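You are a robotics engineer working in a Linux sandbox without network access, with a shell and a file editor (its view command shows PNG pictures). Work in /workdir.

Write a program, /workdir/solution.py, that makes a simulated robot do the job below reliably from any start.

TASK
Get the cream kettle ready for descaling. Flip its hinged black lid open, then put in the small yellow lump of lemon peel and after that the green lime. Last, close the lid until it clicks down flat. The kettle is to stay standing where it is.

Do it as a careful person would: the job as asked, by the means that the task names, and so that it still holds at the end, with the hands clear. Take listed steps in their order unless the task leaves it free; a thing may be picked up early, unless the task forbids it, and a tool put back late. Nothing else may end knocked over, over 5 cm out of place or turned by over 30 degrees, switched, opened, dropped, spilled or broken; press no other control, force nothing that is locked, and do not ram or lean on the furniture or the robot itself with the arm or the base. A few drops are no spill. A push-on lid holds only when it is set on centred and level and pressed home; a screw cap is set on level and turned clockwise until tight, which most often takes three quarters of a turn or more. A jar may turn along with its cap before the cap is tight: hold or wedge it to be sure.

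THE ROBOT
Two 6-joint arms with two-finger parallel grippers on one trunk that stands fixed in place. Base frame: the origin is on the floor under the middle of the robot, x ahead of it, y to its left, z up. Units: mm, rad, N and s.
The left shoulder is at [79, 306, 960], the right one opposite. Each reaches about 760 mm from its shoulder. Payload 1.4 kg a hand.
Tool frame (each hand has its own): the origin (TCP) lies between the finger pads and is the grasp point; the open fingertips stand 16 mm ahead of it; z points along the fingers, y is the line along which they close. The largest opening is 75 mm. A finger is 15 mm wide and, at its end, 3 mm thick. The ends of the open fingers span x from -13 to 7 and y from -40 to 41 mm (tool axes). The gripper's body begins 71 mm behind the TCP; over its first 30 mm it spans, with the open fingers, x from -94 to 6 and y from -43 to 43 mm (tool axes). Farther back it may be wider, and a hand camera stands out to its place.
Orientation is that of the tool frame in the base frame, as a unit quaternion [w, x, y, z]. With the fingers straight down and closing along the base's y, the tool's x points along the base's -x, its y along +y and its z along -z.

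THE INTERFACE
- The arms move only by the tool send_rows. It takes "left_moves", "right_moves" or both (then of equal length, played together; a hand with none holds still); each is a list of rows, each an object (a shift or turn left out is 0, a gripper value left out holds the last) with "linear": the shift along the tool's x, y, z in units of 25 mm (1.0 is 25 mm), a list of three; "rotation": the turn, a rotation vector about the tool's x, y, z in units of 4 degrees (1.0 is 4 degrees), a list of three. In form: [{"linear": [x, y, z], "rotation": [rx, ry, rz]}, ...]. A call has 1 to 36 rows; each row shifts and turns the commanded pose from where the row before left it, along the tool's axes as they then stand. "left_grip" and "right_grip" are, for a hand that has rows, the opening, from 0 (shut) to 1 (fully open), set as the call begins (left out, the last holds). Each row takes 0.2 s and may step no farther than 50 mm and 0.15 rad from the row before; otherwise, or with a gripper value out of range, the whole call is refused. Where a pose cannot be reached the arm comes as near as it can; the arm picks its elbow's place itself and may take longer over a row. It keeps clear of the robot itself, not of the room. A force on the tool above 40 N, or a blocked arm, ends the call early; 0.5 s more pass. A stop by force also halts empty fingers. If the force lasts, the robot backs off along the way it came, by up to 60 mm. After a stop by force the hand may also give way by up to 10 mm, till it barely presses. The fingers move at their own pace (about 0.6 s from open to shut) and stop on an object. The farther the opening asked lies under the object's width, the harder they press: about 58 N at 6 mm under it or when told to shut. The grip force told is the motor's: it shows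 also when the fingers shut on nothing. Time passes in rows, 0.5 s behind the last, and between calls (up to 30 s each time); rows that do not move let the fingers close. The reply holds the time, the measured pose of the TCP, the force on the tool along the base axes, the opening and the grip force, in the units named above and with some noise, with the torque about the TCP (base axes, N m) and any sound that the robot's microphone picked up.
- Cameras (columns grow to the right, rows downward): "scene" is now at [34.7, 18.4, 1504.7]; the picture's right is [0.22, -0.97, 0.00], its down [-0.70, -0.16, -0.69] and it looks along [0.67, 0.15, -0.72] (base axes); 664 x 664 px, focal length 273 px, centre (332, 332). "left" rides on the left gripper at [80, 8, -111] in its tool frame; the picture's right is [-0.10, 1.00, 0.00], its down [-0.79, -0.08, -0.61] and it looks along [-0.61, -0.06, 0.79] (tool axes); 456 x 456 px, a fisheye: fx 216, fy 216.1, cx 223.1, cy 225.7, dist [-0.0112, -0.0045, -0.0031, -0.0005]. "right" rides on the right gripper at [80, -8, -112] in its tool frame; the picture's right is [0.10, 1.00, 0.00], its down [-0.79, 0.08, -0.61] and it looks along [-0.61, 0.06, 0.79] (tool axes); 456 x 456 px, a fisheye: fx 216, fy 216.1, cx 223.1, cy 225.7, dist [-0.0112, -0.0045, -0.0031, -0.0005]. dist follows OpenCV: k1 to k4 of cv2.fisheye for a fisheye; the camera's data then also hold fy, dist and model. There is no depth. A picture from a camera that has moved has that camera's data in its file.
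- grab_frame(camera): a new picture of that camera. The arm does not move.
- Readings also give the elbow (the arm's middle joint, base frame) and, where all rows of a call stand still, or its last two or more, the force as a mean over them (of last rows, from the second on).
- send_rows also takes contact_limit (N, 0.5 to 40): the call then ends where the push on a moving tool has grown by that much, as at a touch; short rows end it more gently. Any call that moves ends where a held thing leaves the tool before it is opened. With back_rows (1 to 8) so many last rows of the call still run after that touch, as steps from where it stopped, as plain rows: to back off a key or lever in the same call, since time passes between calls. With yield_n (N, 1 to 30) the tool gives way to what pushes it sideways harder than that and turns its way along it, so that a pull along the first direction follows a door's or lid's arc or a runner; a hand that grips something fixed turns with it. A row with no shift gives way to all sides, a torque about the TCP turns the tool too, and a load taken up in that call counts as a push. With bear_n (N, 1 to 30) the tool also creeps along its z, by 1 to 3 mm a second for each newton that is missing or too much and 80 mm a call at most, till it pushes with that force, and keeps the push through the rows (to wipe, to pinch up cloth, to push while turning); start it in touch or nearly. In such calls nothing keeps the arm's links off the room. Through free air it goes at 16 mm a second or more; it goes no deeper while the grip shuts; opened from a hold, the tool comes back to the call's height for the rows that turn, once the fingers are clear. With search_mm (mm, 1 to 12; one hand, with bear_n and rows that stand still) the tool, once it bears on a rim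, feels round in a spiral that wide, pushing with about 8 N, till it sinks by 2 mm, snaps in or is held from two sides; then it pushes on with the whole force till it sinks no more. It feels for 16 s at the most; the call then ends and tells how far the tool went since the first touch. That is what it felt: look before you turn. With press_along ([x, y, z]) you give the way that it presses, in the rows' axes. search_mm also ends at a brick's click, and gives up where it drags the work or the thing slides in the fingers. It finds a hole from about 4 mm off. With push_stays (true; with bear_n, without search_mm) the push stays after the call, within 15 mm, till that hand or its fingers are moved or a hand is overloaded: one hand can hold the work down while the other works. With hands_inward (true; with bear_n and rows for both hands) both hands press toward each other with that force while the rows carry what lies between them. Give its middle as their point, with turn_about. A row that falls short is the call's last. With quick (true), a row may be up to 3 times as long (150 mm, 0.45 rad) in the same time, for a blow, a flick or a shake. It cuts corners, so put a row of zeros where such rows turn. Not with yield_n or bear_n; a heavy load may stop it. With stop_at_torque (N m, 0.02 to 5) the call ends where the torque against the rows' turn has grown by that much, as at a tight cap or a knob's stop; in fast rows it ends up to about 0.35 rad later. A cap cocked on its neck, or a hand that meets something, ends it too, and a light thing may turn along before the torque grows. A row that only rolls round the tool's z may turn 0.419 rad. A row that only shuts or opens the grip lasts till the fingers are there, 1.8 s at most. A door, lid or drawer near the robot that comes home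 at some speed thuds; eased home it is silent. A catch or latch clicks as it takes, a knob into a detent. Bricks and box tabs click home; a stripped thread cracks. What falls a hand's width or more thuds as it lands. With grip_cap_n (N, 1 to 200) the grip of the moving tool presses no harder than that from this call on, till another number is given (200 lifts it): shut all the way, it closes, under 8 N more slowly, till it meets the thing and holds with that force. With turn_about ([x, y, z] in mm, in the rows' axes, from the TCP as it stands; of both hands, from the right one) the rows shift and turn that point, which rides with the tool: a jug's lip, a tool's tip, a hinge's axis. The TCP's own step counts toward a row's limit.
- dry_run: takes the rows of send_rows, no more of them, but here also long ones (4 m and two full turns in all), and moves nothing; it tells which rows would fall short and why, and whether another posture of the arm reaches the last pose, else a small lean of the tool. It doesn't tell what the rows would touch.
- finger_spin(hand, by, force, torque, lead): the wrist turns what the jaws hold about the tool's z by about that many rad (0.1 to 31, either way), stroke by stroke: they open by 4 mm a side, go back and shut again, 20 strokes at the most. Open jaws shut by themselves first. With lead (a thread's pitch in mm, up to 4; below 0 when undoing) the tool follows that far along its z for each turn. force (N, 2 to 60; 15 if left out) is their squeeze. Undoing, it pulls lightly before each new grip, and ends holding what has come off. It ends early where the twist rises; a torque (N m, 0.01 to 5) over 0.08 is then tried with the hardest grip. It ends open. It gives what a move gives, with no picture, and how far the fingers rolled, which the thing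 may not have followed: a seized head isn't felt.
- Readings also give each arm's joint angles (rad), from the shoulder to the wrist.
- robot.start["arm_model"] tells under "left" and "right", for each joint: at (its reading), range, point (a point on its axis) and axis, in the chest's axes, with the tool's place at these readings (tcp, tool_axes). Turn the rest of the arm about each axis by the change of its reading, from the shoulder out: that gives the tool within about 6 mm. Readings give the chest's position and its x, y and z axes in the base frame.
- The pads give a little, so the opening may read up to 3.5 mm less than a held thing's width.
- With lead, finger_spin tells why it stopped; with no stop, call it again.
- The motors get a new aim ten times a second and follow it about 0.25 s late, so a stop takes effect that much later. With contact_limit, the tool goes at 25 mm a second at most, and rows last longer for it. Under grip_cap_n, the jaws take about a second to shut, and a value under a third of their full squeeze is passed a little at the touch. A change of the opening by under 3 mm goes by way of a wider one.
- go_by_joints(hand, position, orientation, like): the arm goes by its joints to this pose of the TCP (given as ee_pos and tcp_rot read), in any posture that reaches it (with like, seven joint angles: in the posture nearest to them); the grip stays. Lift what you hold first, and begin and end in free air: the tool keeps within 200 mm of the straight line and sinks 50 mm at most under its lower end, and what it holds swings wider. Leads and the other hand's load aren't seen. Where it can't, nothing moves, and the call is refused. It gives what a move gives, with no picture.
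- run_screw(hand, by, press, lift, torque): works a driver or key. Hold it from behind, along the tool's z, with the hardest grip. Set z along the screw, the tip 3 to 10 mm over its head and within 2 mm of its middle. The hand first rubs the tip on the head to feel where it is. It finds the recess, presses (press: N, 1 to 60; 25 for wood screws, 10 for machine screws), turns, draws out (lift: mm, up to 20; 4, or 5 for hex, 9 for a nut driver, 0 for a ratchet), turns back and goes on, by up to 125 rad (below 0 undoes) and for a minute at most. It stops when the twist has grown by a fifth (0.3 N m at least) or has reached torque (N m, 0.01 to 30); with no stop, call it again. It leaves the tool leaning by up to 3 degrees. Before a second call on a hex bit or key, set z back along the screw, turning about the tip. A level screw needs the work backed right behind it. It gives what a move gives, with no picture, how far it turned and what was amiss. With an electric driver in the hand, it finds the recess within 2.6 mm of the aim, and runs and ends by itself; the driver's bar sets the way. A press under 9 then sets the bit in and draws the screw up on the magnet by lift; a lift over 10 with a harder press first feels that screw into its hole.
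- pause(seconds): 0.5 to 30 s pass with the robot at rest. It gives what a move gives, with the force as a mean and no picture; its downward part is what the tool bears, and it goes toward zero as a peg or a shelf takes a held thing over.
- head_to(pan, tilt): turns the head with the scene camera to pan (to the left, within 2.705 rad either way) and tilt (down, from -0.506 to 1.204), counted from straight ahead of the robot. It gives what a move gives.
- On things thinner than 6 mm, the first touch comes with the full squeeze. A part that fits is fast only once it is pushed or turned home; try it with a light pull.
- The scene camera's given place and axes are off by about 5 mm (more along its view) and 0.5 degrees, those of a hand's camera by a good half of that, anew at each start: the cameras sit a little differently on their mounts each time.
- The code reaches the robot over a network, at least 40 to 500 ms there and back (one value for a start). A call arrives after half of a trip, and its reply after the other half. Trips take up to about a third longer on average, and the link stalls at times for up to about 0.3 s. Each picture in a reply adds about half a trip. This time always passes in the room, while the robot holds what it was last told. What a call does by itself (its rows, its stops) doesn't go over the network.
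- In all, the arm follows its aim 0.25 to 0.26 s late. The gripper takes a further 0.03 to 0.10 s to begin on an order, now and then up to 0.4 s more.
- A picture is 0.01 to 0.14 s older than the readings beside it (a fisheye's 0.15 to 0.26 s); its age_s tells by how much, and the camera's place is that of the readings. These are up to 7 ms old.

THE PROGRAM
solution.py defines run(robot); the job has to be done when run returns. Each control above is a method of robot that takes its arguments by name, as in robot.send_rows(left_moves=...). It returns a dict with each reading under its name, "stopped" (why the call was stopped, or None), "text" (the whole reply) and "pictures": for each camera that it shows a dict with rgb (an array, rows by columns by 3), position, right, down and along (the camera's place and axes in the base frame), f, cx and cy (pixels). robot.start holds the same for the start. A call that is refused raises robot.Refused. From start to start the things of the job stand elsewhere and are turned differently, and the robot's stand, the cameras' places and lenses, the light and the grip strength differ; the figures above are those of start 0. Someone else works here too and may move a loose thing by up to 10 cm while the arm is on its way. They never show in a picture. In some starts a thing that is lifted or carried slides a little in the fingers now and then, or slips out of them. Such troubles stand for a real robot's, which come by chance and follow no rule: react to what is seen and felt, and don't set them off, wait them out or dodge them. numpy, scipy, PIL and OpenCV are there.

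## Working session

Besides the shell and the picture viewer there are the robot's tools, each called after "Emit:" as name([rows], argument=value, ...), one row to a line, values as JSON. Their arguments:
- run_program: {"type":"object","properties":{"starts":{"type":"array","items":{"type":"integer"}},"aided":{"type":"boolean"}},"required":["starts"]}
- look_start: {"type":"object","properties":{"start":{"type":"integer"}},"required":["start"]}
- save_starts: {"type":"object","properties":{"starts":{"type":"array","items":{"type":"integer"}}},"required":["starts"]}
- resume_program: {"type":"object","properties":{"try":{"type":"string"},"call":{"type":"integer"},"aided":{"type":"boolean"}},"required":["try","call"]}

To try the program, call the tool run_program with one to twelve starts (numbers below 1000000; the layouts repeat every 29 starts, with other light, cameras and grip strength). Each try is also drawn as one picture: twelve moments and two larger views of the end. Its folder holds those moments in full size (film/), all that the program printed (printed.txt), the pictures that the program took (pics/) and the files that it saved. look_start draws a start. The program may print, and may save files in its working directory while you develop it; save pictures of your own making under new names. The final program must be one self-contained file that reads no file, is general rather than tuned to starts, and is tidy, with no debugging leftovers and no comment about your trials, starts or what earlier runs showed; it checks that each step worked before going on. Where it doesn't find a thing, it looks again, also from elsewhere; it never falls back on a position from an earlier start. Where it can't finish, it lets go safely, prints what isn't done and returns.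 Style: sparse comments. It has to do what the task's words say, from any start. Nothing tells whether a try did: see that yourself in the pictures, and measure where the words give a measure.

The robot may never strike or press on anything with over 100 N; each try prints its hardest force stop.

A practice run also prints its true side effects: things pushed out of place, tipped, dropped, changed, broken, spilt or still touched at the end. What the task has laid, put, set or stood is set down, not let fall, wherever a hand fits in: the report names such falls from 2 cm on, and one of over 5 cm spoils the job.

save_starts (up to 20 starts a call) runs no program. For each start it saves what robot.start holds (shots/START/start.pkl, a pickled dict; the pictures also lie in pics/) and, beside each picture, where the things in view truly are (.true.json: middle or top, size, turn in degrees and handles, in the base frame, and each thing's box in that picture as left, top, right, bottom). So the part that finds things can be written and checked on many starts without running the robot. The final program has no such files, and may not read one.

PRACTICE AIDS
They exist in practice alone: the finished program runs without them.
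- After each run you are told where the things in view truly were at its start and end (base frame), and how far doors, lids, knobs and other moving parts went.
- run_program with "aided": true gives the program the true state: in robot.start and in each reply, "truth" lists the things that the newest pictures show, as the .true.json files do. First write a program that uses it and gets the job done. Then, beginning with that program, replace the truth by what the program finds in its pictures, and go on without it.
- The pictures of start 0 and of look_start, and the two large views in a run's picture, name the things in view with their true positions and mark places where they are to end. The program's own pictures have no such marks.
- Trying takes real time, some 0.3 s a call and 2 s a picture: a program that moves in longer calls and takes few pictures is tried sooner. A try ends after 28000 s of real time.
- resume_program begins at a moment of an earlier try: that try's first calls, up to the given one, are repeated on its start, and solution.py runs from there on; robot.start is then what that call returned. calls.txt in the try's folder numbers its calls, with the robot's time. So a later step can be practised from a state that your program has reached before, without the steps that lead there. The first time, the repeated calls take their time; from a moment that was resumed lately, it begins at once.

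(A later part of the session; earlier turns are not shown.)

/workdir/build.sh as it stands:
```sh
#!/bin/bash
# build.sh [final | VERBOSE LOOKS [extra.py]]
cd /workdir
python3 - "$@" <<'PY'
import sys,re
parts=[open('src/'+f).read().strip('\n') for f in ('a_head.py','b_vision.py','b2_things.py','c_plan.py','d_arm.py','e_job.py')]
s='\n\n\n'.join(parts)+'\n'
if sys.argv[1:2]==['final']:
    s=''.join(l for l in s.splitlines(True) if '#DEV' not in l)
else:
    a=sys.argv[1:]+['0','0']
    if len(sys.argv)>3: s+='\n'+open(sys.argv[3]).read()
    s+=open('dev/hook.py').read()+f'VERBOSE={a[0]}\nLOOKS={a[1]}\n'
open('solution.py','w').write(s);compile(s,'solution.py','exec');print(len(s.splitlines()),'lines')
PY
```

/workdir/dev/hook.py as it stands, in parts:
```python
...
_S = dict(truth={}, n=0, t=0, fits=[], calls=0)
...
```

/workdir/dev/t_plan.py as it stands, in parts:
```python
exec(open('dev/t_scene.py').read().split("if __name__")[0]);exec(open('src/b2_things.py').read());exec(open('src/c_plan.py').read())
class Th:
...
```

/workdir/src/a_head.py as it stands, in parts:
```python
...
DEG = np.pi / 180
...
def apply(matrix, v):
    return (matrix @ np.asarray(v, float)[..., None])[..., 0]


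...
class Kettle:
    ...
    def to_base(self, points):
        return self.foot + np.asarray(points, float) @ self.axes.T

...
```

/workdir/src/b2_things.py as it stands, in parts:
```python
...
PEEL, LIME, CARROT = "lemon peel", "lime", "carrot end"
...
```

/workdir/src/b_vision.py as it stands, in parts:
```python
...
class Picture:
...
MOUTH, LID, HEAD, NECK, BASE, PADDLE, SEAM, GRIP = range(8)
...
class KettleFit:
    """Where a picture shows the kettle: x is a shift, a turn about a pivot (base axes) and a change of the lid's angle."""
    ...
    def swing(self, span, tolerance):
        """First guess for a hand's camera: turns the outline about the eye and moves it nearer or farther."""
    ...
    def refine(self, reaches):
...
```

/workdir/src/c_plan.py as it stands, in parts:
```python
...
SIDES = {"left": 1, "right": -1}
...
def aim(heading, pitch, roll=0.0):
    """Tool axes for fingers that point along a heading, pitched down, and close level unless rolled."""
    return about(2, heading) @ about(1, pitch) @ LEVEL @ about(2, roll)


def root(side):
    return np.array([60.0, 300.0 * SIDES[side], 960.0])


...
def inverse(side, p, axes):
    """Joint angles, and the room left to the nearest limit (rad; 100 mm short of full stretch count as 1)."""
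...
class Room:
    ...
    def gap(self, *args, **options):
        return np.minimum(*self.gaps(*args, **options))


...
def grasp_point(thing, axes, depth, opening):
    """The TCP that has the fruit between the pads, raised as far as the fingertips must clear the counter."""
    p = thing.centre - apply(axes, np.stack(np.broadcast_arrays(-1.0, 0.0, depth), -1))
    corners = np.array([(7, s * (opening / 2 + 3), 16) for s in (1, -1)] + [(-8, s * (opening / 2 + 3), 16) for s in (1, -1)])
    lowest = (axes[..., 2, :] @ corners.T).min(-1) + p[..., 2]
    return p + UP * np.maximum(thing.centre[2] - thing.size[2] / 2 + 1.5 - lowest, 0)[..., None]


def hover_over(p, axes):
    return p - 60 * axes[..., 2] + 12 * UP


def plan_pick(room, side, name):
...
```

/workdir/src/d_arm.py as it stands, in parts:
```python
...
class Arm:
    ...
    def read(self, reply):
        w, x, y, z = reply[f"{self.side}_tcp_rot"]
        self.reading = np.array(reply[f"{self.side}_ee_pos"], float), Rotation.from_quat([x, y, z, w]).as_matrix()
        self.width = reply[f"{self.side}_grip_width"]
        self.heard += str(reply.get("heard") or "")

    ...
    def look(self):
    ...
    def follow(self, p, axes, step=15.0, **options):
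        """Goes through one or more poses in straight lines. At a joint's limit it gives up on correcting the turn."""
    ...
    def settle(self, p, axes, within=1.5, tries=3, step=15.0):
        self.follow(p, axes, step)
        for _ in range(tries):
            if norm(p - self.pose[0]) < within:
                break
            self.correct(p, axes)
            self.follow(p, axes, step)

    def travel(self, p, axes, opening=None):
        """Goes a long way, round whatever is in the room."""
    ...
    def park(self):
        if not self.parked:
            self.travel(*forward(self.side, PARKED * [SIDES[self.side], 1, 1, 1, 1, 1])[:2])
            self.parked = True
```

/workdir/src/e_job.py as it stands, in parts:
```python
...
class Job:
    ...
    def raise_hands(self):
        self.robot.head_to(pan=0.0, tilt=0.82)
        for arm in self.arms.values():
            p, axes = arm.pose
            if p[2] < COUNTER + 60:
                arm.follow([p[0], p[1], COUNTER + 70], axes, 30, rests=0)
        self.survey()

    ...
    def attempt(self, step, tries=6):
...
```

```bash
cd /workdir; head -50 runs/014_start0/printed.txt | cut -c1-260; cat > dev/mv.py <<'EOF'
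import sys,cv2,numpy as np,glob,os
# mv.py size cols files...  (no turning for fit_*.jpg; hand pngs are turned upright)
sz=int(sys.argv[1]);cols=int(sys.argv[2]);T=[]
for g in sys.argv[3:]:
    im=cv2.imread(g)
    if g.endswith(('left.png','right.png')): im=im[::-1,::-1]
    im=cv2.resize(np.ascontiguousarray(im),(sz,sz),interpolation=cv2.INTER_AREA if im.shape[0]>sz else cv2.INTER_CUBIC)
    cv2.putText(im,g.split('/')[-3 if 'pics' in g else -2][:3]+' '+os.path.basename(g)[:-4],(5,20),0,0.6,(0,255,255),2);T.append(im)
while len(T)%cols:T.append(np.zeros_like(T[0]))
cv2.imwrite('/workdir/dev/v.png',np.vstack([np.hstack(T[j:j+cols]) for j in range(0,len(T),cols)]))
EOF
ls runs/014_start0 runs/014_start0/pics | tr '\n' ' '
```

```text
[2 3s]    left 4 rows [377.4 407.9 978.4] F [-3.3 -1.  -2.9] w 74.60   
[3 4s]    right 4 rows [ 292.2 -377.1  981.1] F [-0.8 -0.6 -2.9] w 75.10   
[4 7s]    left 12 rows [ 304.4  506.3 1070.2] F [3.2 1.1 2.1] w 74.60   
[5 10s]    right 12 rows [ 302.5 -504.4 1065.7] F [ 1.7  0.1 -1.5] w 75.10   
[6 10s] survey q 0.79 lq 0.84 shift [ 2.9 -1.5 -2. ] turn [0.  0.  0.8] lid -1.9 TRUE foot [540. 138. 914.] yaw 90 lid -0.0
[6 10s] room [536.9 144.5 914. ] yaw 89.8 {lemon peel=([678.9 307.5 925. ] (687.00 300.00 925.00)) lime=([447.5 -34.5 937. ] (455.00 -43.00 937.00)) carrot end=([ 450.3 -131.7  925. ] (460.00 -142.00 925.00))}
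[6 10s] open {cost=0.03 side=left hold=(4.84 0.44 0.44 1.43)} {cost=inf}
[7 17s]    left 21 rows [ 478.5  125.2 1185.2] F [-1.4  2.1 -3.4] w 52.10   
[8 17s] sight left q 0.50 lq 0.29 shift [16.4  3.5 -2.5] turn [-2.3  0.3 -2.9] lid -0.0 TRUE foot [540. 138. 914.] yaw 90 lid -0.0
[9 19s]    left 5 rows [ 526.9  132.7 1160. ] F [-0.7 -0.1  2.1] w 52.10   
[10 20s]    left 2 rows [ 529.2  132.9 1158.3] F [-0.1 -0.3  2.9] w 52.10   
[11 20s] sight left q 0.61 lq 0.53 shift [11.6 -5.7 -1.9] turn [-1.2  1.5 -1.9] lid -0.0 TRUE foot [540. 138. 914.] yaw 90 lid -0.0
[12 22s]    left 4 rows [ 541.6  126.7 1136.3] F [-3.6  1.6 -2.3] w 52.10   
[13 23s]    left 2 rows [ 544.3  125.9 1142.5] F [-5.1  3.3 -3.1] w 52.10   
[14 24s]    left 2 rows [ 543.8  126.  1142.5] F [-1.2  1.1 -0.7] w 52.10   
[15 26s]    left 2 rows [ 543.9  125.7 1142. ] F [0.  1.6 0.5] w 52.10   
[16 26s] at knob  TRUE foot [540. 138. 914.] yaw 90 lid -0.0
[17 29s]    left 2 rows [ 543.3  125.4 1141.2] F [-2.5  2.2  0.3] w 23.40   
[18 31s]    left 7 rows [ 544.2  137.  1159.1] F [ 3.1 -2.3  2.5] w 22.80   
[18 31s] swing 20.50 [-1.4  3.7  6.7]
[19 33s]    left 7 rows [ 543.8  158.7 1180.2] F [ 8.  -4.   6.2] w 22.80   
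[19 33s] swing 41.00 [-0.9  5.   3.3]
[20 35s]    left 7 rows [ 542.8  187.4 1191.7] F [ 7.8 -3.1  3.4] w 22.80   
[20 35s] swing 61.50 [0.2 3.9 0.4]
[21 37s]    left 7 rows [ 542.   222.  1191.3] F [ 2.3 -2.   0.4] w 22.30   
[21 37s] swing 82.00 [ 1.  -1.7 -0.9]
[22 38s]    left 2 rows [ 542.2  222.  1191.2] F [ 2.4 -0.5  1.5] w 22.30   
[23 39s]    left 2 rows [ 543.2  224.2 1193.4] F [ 2.6 -0.2  1.6] w 52.20   
[24 41s]    left 6 rows [ 495.8  273.  1212.2] F [2.9 0.  0.9] w 52.20   
[25 46s]    left 19 rows [ 305.9  504.3 1069. ] F [ 0.1 -0.4  0.6] w 52.20   
[26 46s] survey q 0.76 lq 0.58 shift [ 3.3  1.2 -2.8] turn [-0.   0.1  1. ] lid 78.1 TRUE foot [540. 138. 914.] yaw 90 lid 82.0
[26 46s] room [540.3 145.7 914. ] yaw 91.9 {lemon peel=([678.7 307.5 925. ] (687.00 300.00 925.00)) lime=([447.5 -34.5 937. ] (455.00 -43.00 937.00)) carrot end=([ 450.3 -131.8  925. ] (460.00 -142.00 925.00))}
[26 46s] fetch lemon peel (0.99 inf) (1.65 1.18)
[26 46s] plan {cost=0.99 side=left axes=hpr[-19, 42, 0] depth=3.00 opening=54.00}
[27 52s]    left 17 rows [631.2 325.8 986.9] F [-6.7 -0.8 -1.8] w 53.90   
[28 52s] sight fruit lemon peel 0.26 [-19.   15.8   5. ] (1.12 1.00 0.89 0.69)
[29 54s]    left 5 rows [674.4 300.3 953.8] F [-7.5  0.4 -1.6] w 53.90   
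[30 55s]    left 2 rows [677.  298.9 950.8] F [-6.8 -0.6 -0.6] w 53.90   
[31 55s] sight fruit lemon peel 0.09 [-15.4  12.8   2.8] (1.14 1.00 0.88 0.70)
[32 56s]    left 4 rows [686.5 297.5 937.5] F [-8.7  0.6 -1.5] w 53.90   
[33 57s]    left 2 rows [686.  297.3 935.7] F [2.5 0.4 1.4] w 53.90   
[34 59s]    left 4 rows [691.8 296.  931.2] F [-7.6  0.3 -1.7] w 53.90   
[35 59s] sight fruit lemon peel 0.01 [-15.9  12.5   2.8] (1.17 0.93 0.89 0.71)
[35 59s] at fruit [ 0.1 -0.1 -2.5] [ 1.8 -0.1  1.8]
[36 62s]    left 2 rows [694.5 294.2 931. ] F [3.1 0.5 1.6] w 27.50   
[37 64s]    left 9 rows [651.2 308.2 969.1] F [6.9 0.  0.8] w 27.60   
[38 64s] load 3 [ 5.9 -1.7  5.1 16. ] 27.60
[38 64s] plan {cost=1.51 side=left place=[-22.   0. 225.] axes=hpr[22, 16, 0] opening=44.00}
[39 69s]    left 35 rows [ 631.9  283.5 1200.3] F [-5.1 -1.1 -3.5] w 11.70 thud stopped in row 13 (left hand): the held thing left the tool; the commanded pose is now the measured one 
the left arm was stopped: stopped in row 13 (left hand): the held thing left the tool; the commanded pose is now the measured one
runs/014_start0: calls.txt film film.png fit_006.jpg fit_008.jpg fit_011.jpg fit_026.jpg fit_043.jpg fit_044.jpg fit_045.jpg fit_046.jpg fit_047.jpg fit_048.jpg fits.pkl pics printed.txt solution.py  runs/014_start0/pics: 000_left.json 000_left.png 000_right.json 000_right.png 000_scene.json 000_scene.png 007_scene.json 007_scene.png 010_left.json 010_left.png 013_left.json 013_left.png 019_left.json 019_left.png 032_scene.json 032_scene.png 035_left.json 035_left.png 038_left.json 038_left.png 043_left.json 043_left.png 047_left.json 047_left.png 054_scene.json 054_scene.png 055_scene.json 055_scene.png 056_scene.json 056_scene.png 057_scene.json 057_scene.png 058_scene.json 058_scene.png 059_scene.json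 059_scene.png 
```

```bash
cd /workdir; sed -n 51,58p runs/014_start0/printed.txt | cut -c1-260; cd runs/014_start0; python3 ../../dev/mv.py 620 3 ../014_start0/fit_008.jpg ../014_start0/fit_011.jpg ../014_start0/pics/019_left.png ../014_start0/fit_026.jpg ../014_start0/pics/043_left.png ../014_start0/pics/047_left.png
```

```text
[40 71s]    left 2 rows [ 631.7  283.7 1199.1] F [-0.3 -0.5 -1.1] w 51.70   
[41 72s]    left 4 rows [ 633.5  283.9 1232.1] F [-4.   0.6 -3.6] w 51.70   
[42 76s]    left 19 rows [ 308.3  507.3 1068.1] F [3.5 1.2 3.6] w 51.70   
[43 76s] survey q 0.72 lq 0.49 shift [ 4.1 -0.  -2.4] turn [-0.   0.   1.5] lid 80.5 TRUE foot [540. 138. 914.] yaw 90 lid 82.0
[43 76s] room [540.4 145.7 914. ] yaw 92.4 {lemon peel=([829.1 103.5 925. ] (840.00 95.00 925.00)) lime=([447.5 -34.5 937. ] (455.00 -43.00 937.00)) carrot end=([ 450.3 -131.8  925. ] (460.00 -142.00 925.00))}
[43 76s] fetch lemon peel (inf inf) (1.46 1.17)
the lemon peel is out of reach
[44 76s] survey q 0.71 lq 0.49 shift [ 3.9 -0.4 -2.1] turn [-0.1 -0.   3.2] lid 80.7 TRUE foot [540. 138. 914.] yaw 90 lid 82.0
```

View /workdir/dev/v.png

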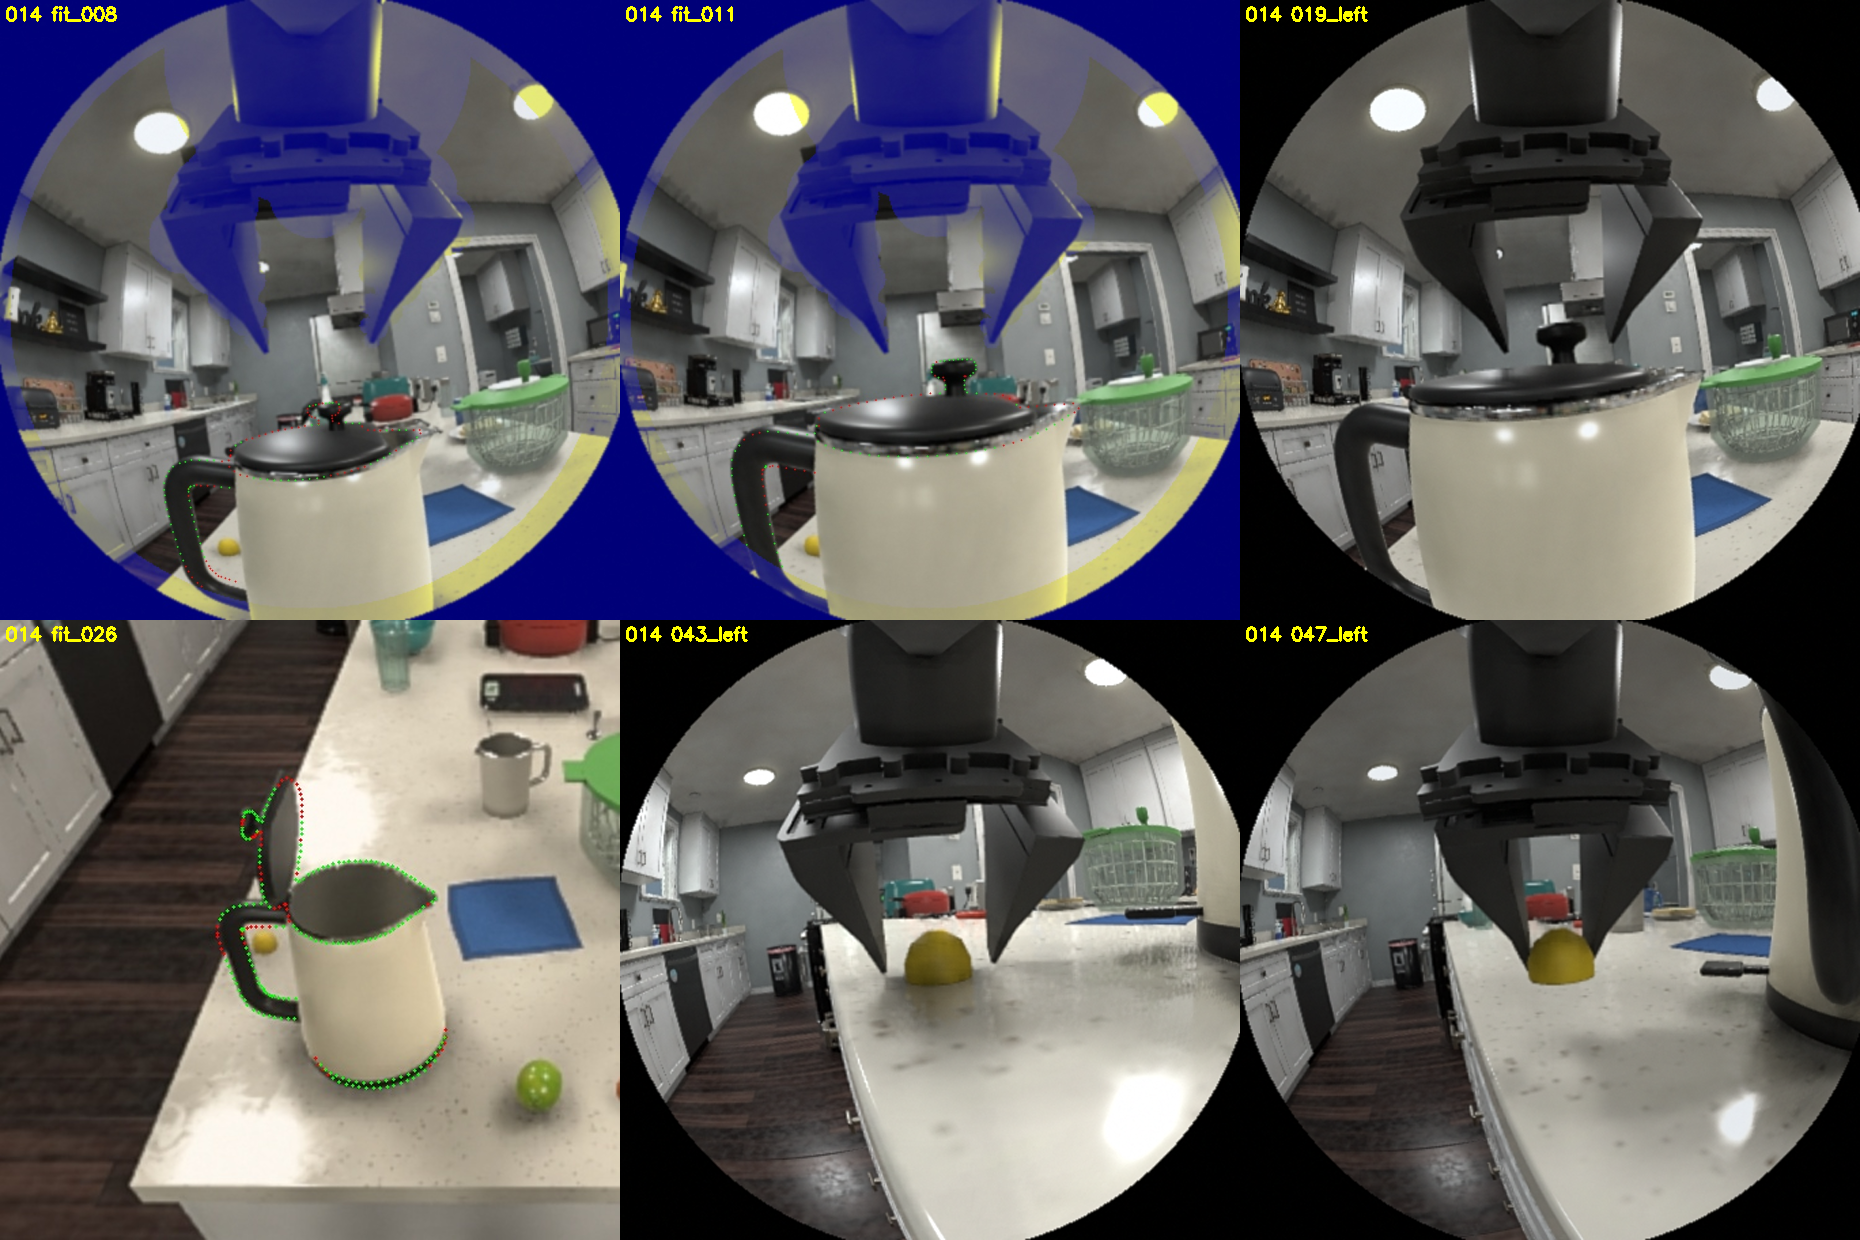

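View /workdir/runs/014_start0/film.png

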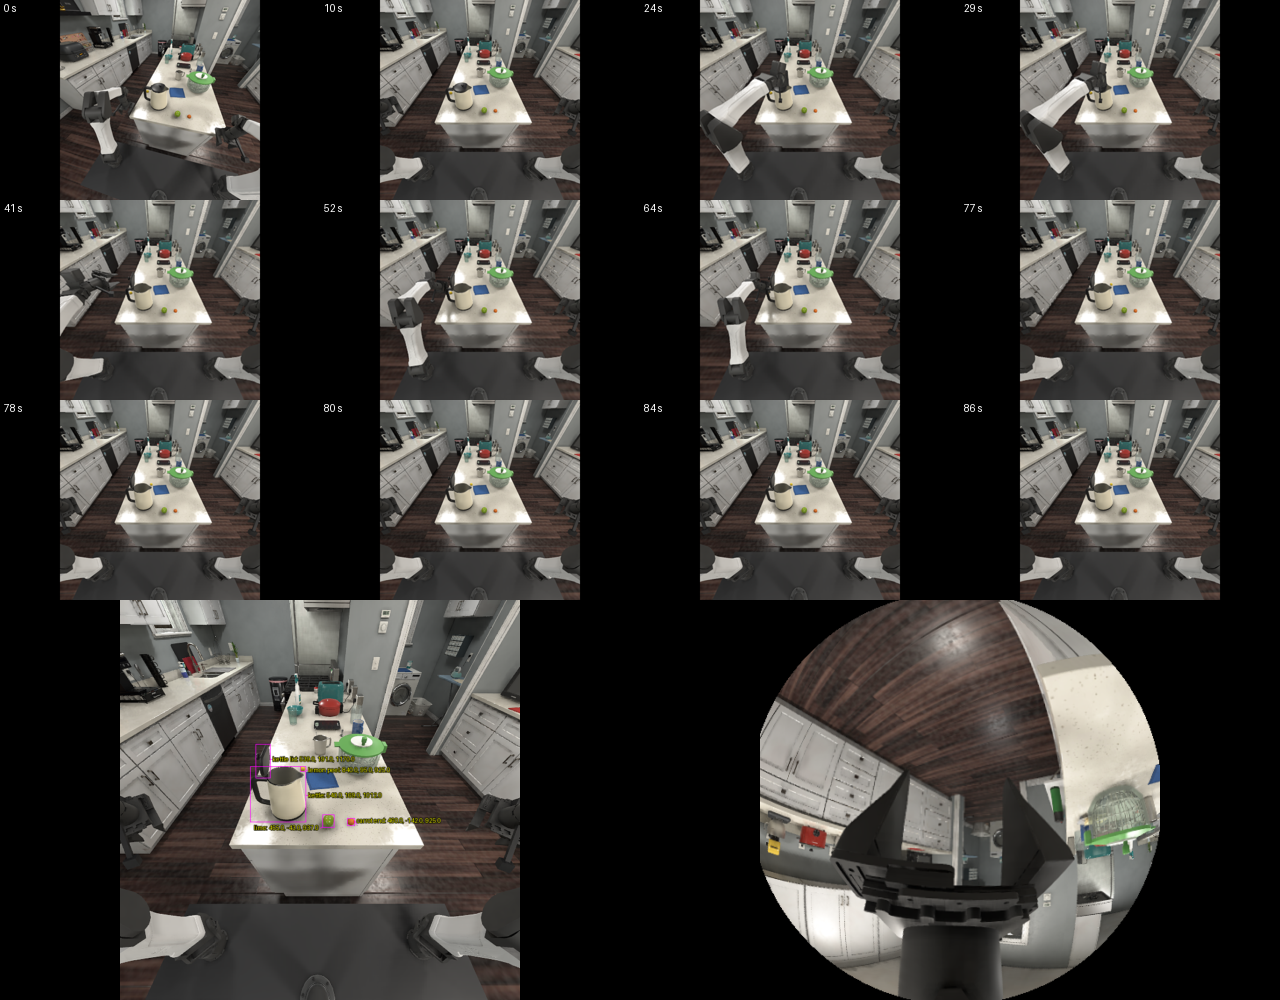

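```bash
cd /workdir; cat > dev/lib.py <<'EOF'
import sys,pickle,json,time,glob,os
exec(''.join(open('/workdir/src/'+f).read() for f in ['a_head.py','b_vision.py','b2_things.py','c_plan.py']))
np.set_printoptions(precision=1,suppress=True,linewidth=170)
def load_pic(png):
    d=json.load(open(png[:-4]+'.json'));d['rgb']=cv2.imread(png)[:,:,::-1];return d
def sheet(T,cols,f='/workdir/dev/v.png'):
    T=list(T)
    while len(T)%cols:T.append(np.zeros_like(T[0]))
    cv2.imwrite(f,np.vstack([np.hstack(T[j:j+cols]) for j in range(0,len(T),cols)]))
def wrap(a): return (a+np.pi)%(2*np.pi)-np.pi
def draw(fit,size=900,half=None,top=False,tag=''):
    points,part,pixels,normals,miss,w=fit.debug
    sel=pixels[part<=NECK] if top else pixels
    c=(sel.min(0)+sel.max(0))/2;half=half or (sel.max(0)-sel.min(0)).max()/2+12;k=size/2/half
    s=-1 if fit.picture.dist is not None else 1
    M=np.array([[s*k,0,size/2-s*k*c[0]],[0,s*k,size/2-s*k*c[1]]],float)
    im=cv2.warpAffine((255*(fit.picture.rgb[:,:,::-1]/255)**0.7).astype(np.uint8),M,(size,size),flags=cv2.INTER_CUBIC)
    for p,m,ww in zip(pixels,miss,w):
        cv2.circle(im,tuple(np.round(M@[p[0],p[1],1]).astype(int)),2,(0,255,0) if abs(m)<1.3 and ww>.3 else (0,0,255),-1)
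    cv2.putText(im,tag+f' q{fit.quality:.2f}',(5,20),0,0.7,(0,255,255),2)
    return im
def fit_of(rec):
    pic=Picture(rec['data']);pic.usable=np.unpackbits(rec['usable'])[:pic.usable.size].reshape(pic.usable.shape)
    return KettleFit(pic,Kettle(*rec['kettle']),rec['pivot'],rec['spread'],rec['x'])
EOF
cat > dev/t1.py <<'EOF'
exec(open('/workdir/dev/lib.py').read())
R=pickle.load(open('runs/014_start0/fits.pkl','rb'))
T=[draw(fit_of(r).refine([3,2]),top=True) for r in R[1:3]]
for run,n,lid in (('008','043_left',82),('009','077_left',82)):
    pic=Picture(load_pic(f'runs/{run}_start0/pics/{n}.png'))
    f=KettleFit(pic,Kettle([540,138,914],np.pi/2,lid*DEG),[540,138,1150],[10,10,10,.06,.06,.06,.02]).swing(6*DEG,3).refine([6,5,4,3,2]);print(f.x[:3],f.x[3:]/DEG)
    T.append(draw(f,top=True))
sheet(T,2)
EOF
python3 dev/t1.py; cat runs/014_start0/pics/043_left.json
```

```text
[11.2 -0.9 -1.6] [-0.2  2.3 -1.5 -0.2]
[ 1.9 -2.4  1.1] [-0.4  0.7 -1.8 -1. ]
{"position": [566.2, 348.7, 946.2], "right": [0.3905, 0.9179, 0.0713], "down": [0.0411, -0.0948, 0.9947], "along": [0.9197, -0.3855, -0.0748], "f": 216.0, "cx": 223.1, "cy": 225.7, "fy": 216.1, "dist": [-0.0112, -0.0045, -0.0031, -0.0005], "model": "fisheye", "age_s": 0.194}
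```

View /workdir/dev/v.png

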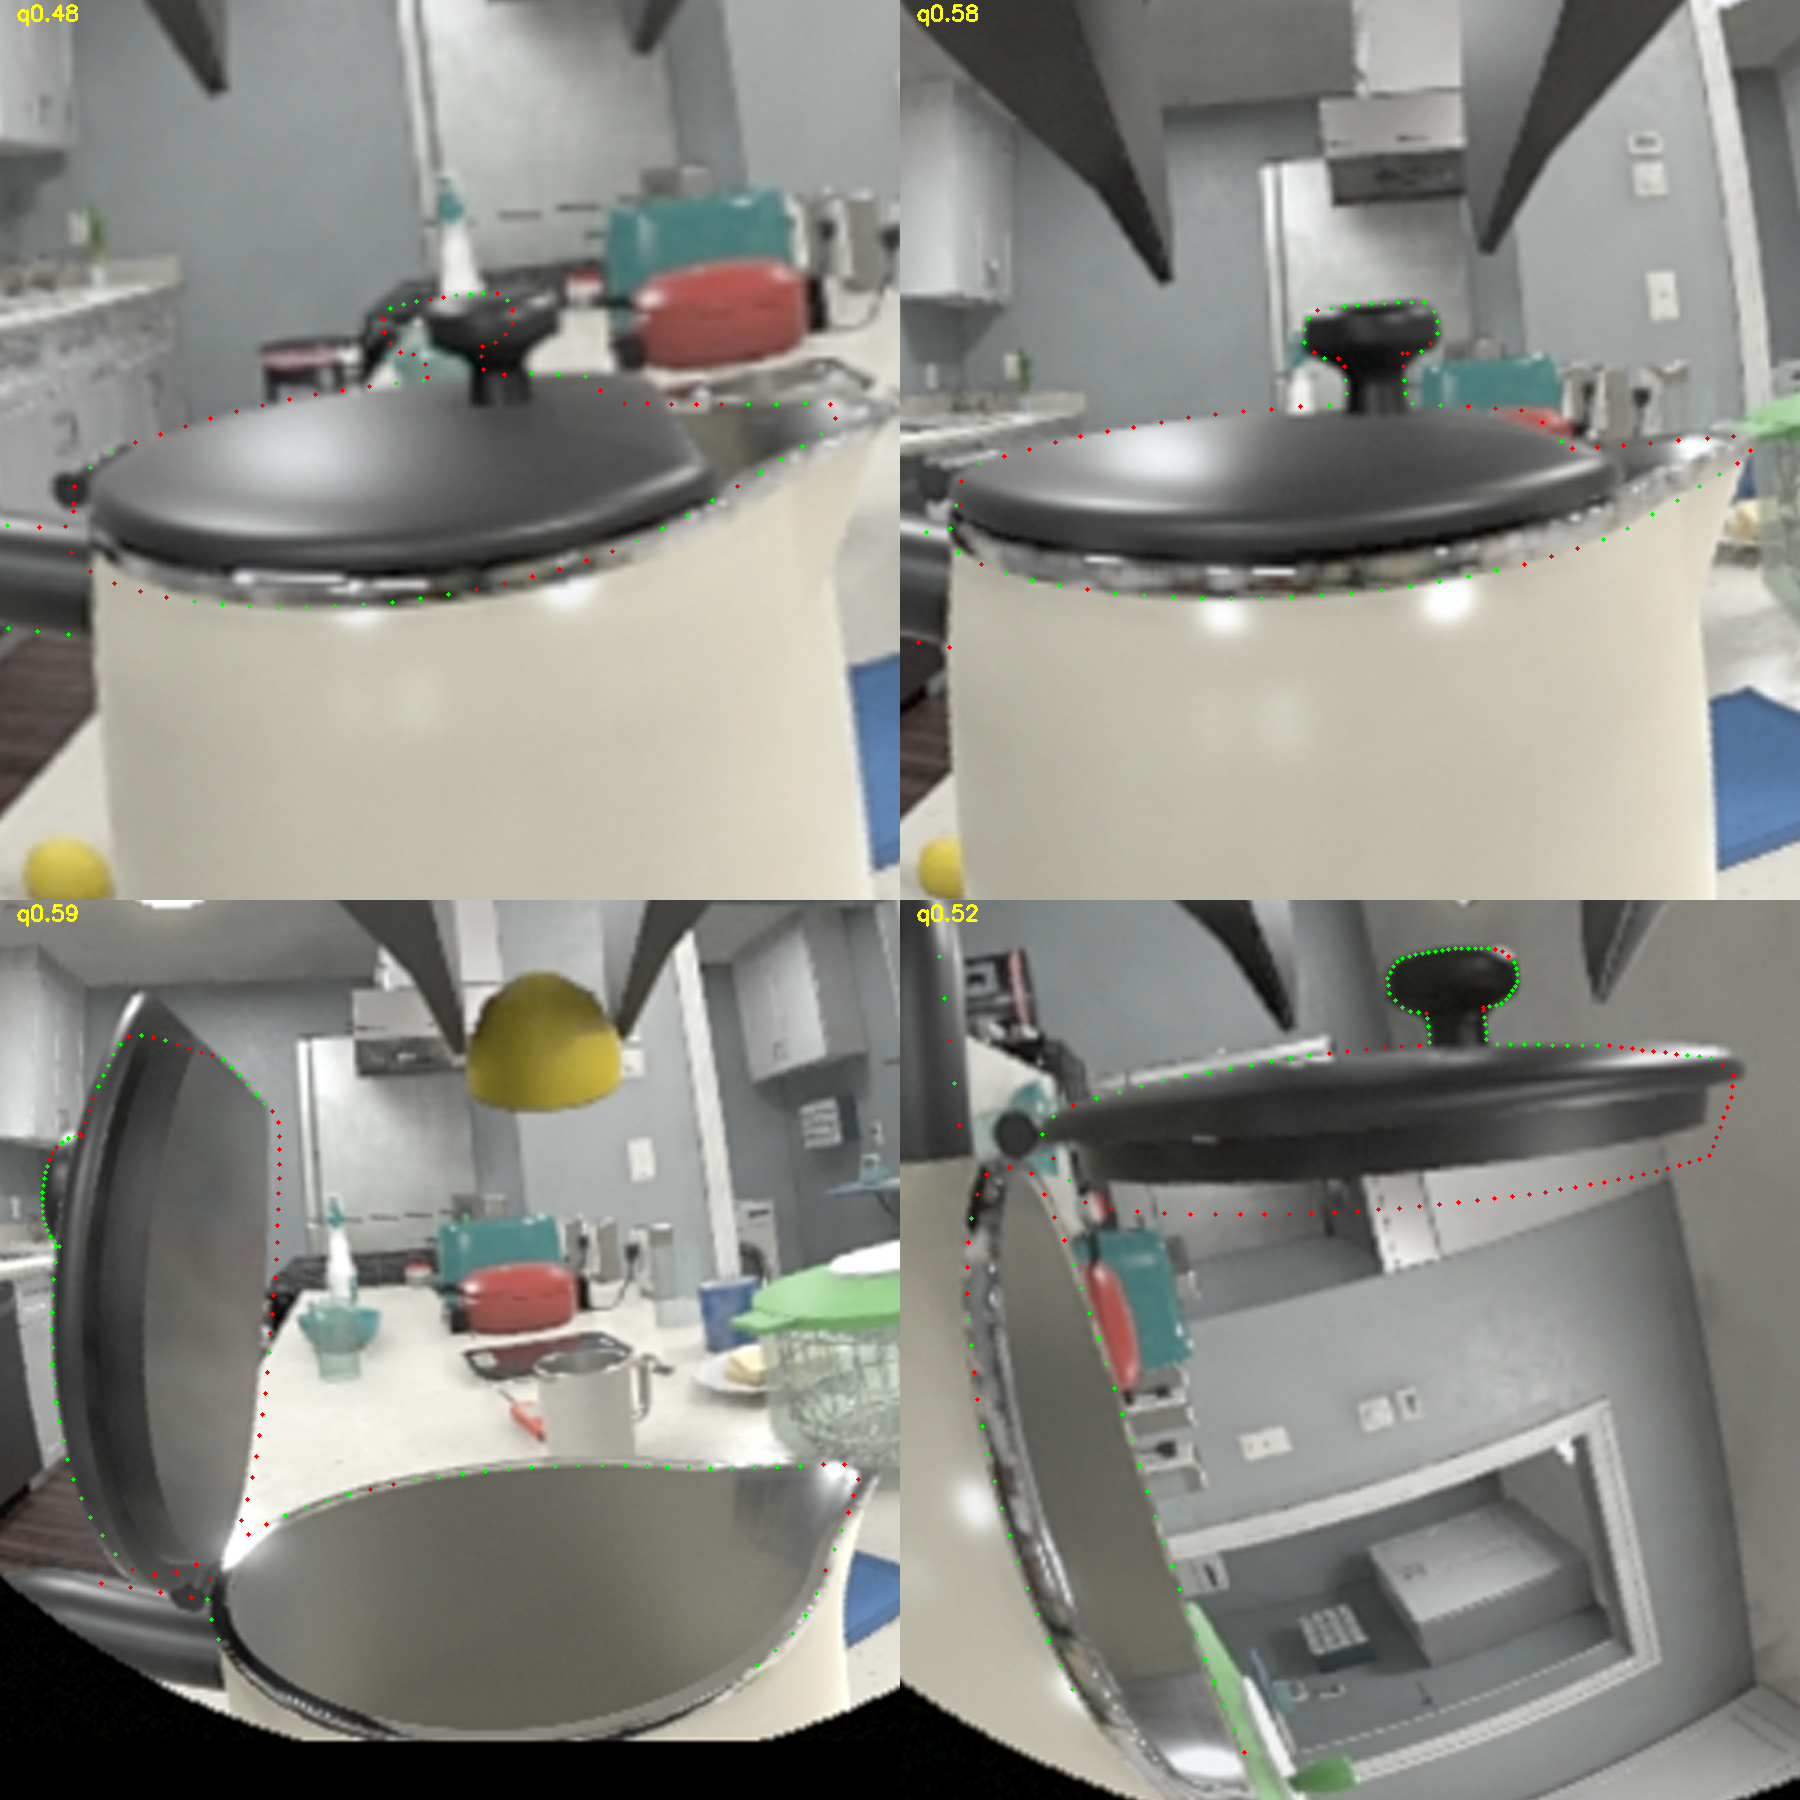

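```bash
cd /workdir; cat > dev/x_collect.py <<'EOF'
def run(robot):
    job = Job(robot); job.raise_hands(); room = job.room; out = []
    rng = np.random.default_rng(1)
    T = _S['truth']; k = T['kettle']; y = k['yaw'] * DEG
    true = Kettle(np.array(k['centre']) - [31 * np.cos(y), 31 * np.sin(y), 98], y)
    def snap(arm, tag):
        pic = arm.look()
        out.append(dict(tag=tag, side=arm.side, data=_S['pic'], usable=np.packbits(pic.usable), pivot=arm.reading[0], axes=arm.reading[1], truth=dict(_S['truth']), foot=true.foot, yaw=true.yaw))
        pickle.dump(out, open('views.pkl', 'wb'))
    def views(n):
        for side in SIDES:
            arm = job.arms[side]
            toward = np.arctan2(*(true.foot - root(side))[1::-1])
            N = 3000
            h = toward + rng.uniform(-55, 55, N) * DEG; pt = rng.uniform(10, 50, N) * DEG; r = rng.uniform(-60, 60, N) * DEG
            axes = aim(h, pt, r)
            p = true.to_base([10, 0, 215]) - apply(axes, np.stack([rng.uniform(-5, 70, N), 0 * h, rng.uniform(50, 140, N)], -1))
            q, slack = inverse(side, p, axes)
            ok = np.flatnonzero((slack > .1) & (room.gap(side, q, 75).min(-1) > 25))[:n]
            for i in sorted(ok, key=lambda i: h[i]):
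                arm.travel(p[i], axes[i], 75); snap(arm, 'kettle')
            arm.park()
    views(3)
    for side, name in (('left', PEEL), ('right', LIME)):
        plan = plan_pick(room, side, name)
        if plan.cost < 3:
            arm = job.arms[side]; p = grasp_point(room.things[name], plan.axes, 3, plan.opening); hv = hover_over(p, plan.axes)
            arm.travel(p + 1.8 * (hv - p), plan.axes, 75); snap(arm, name)
            for s in (1, .4): arm.settle(p + s * (hv - p), plan.axes, 3, 1); snap(arm, name)
            arm.follow(hv, plan.axes); arm.park()
    job.attempt(job.open_lid, 2)
    views(3)
EOF
./build.sh 0 0 dev/x_collect.py
```

```text
1545 lines
```

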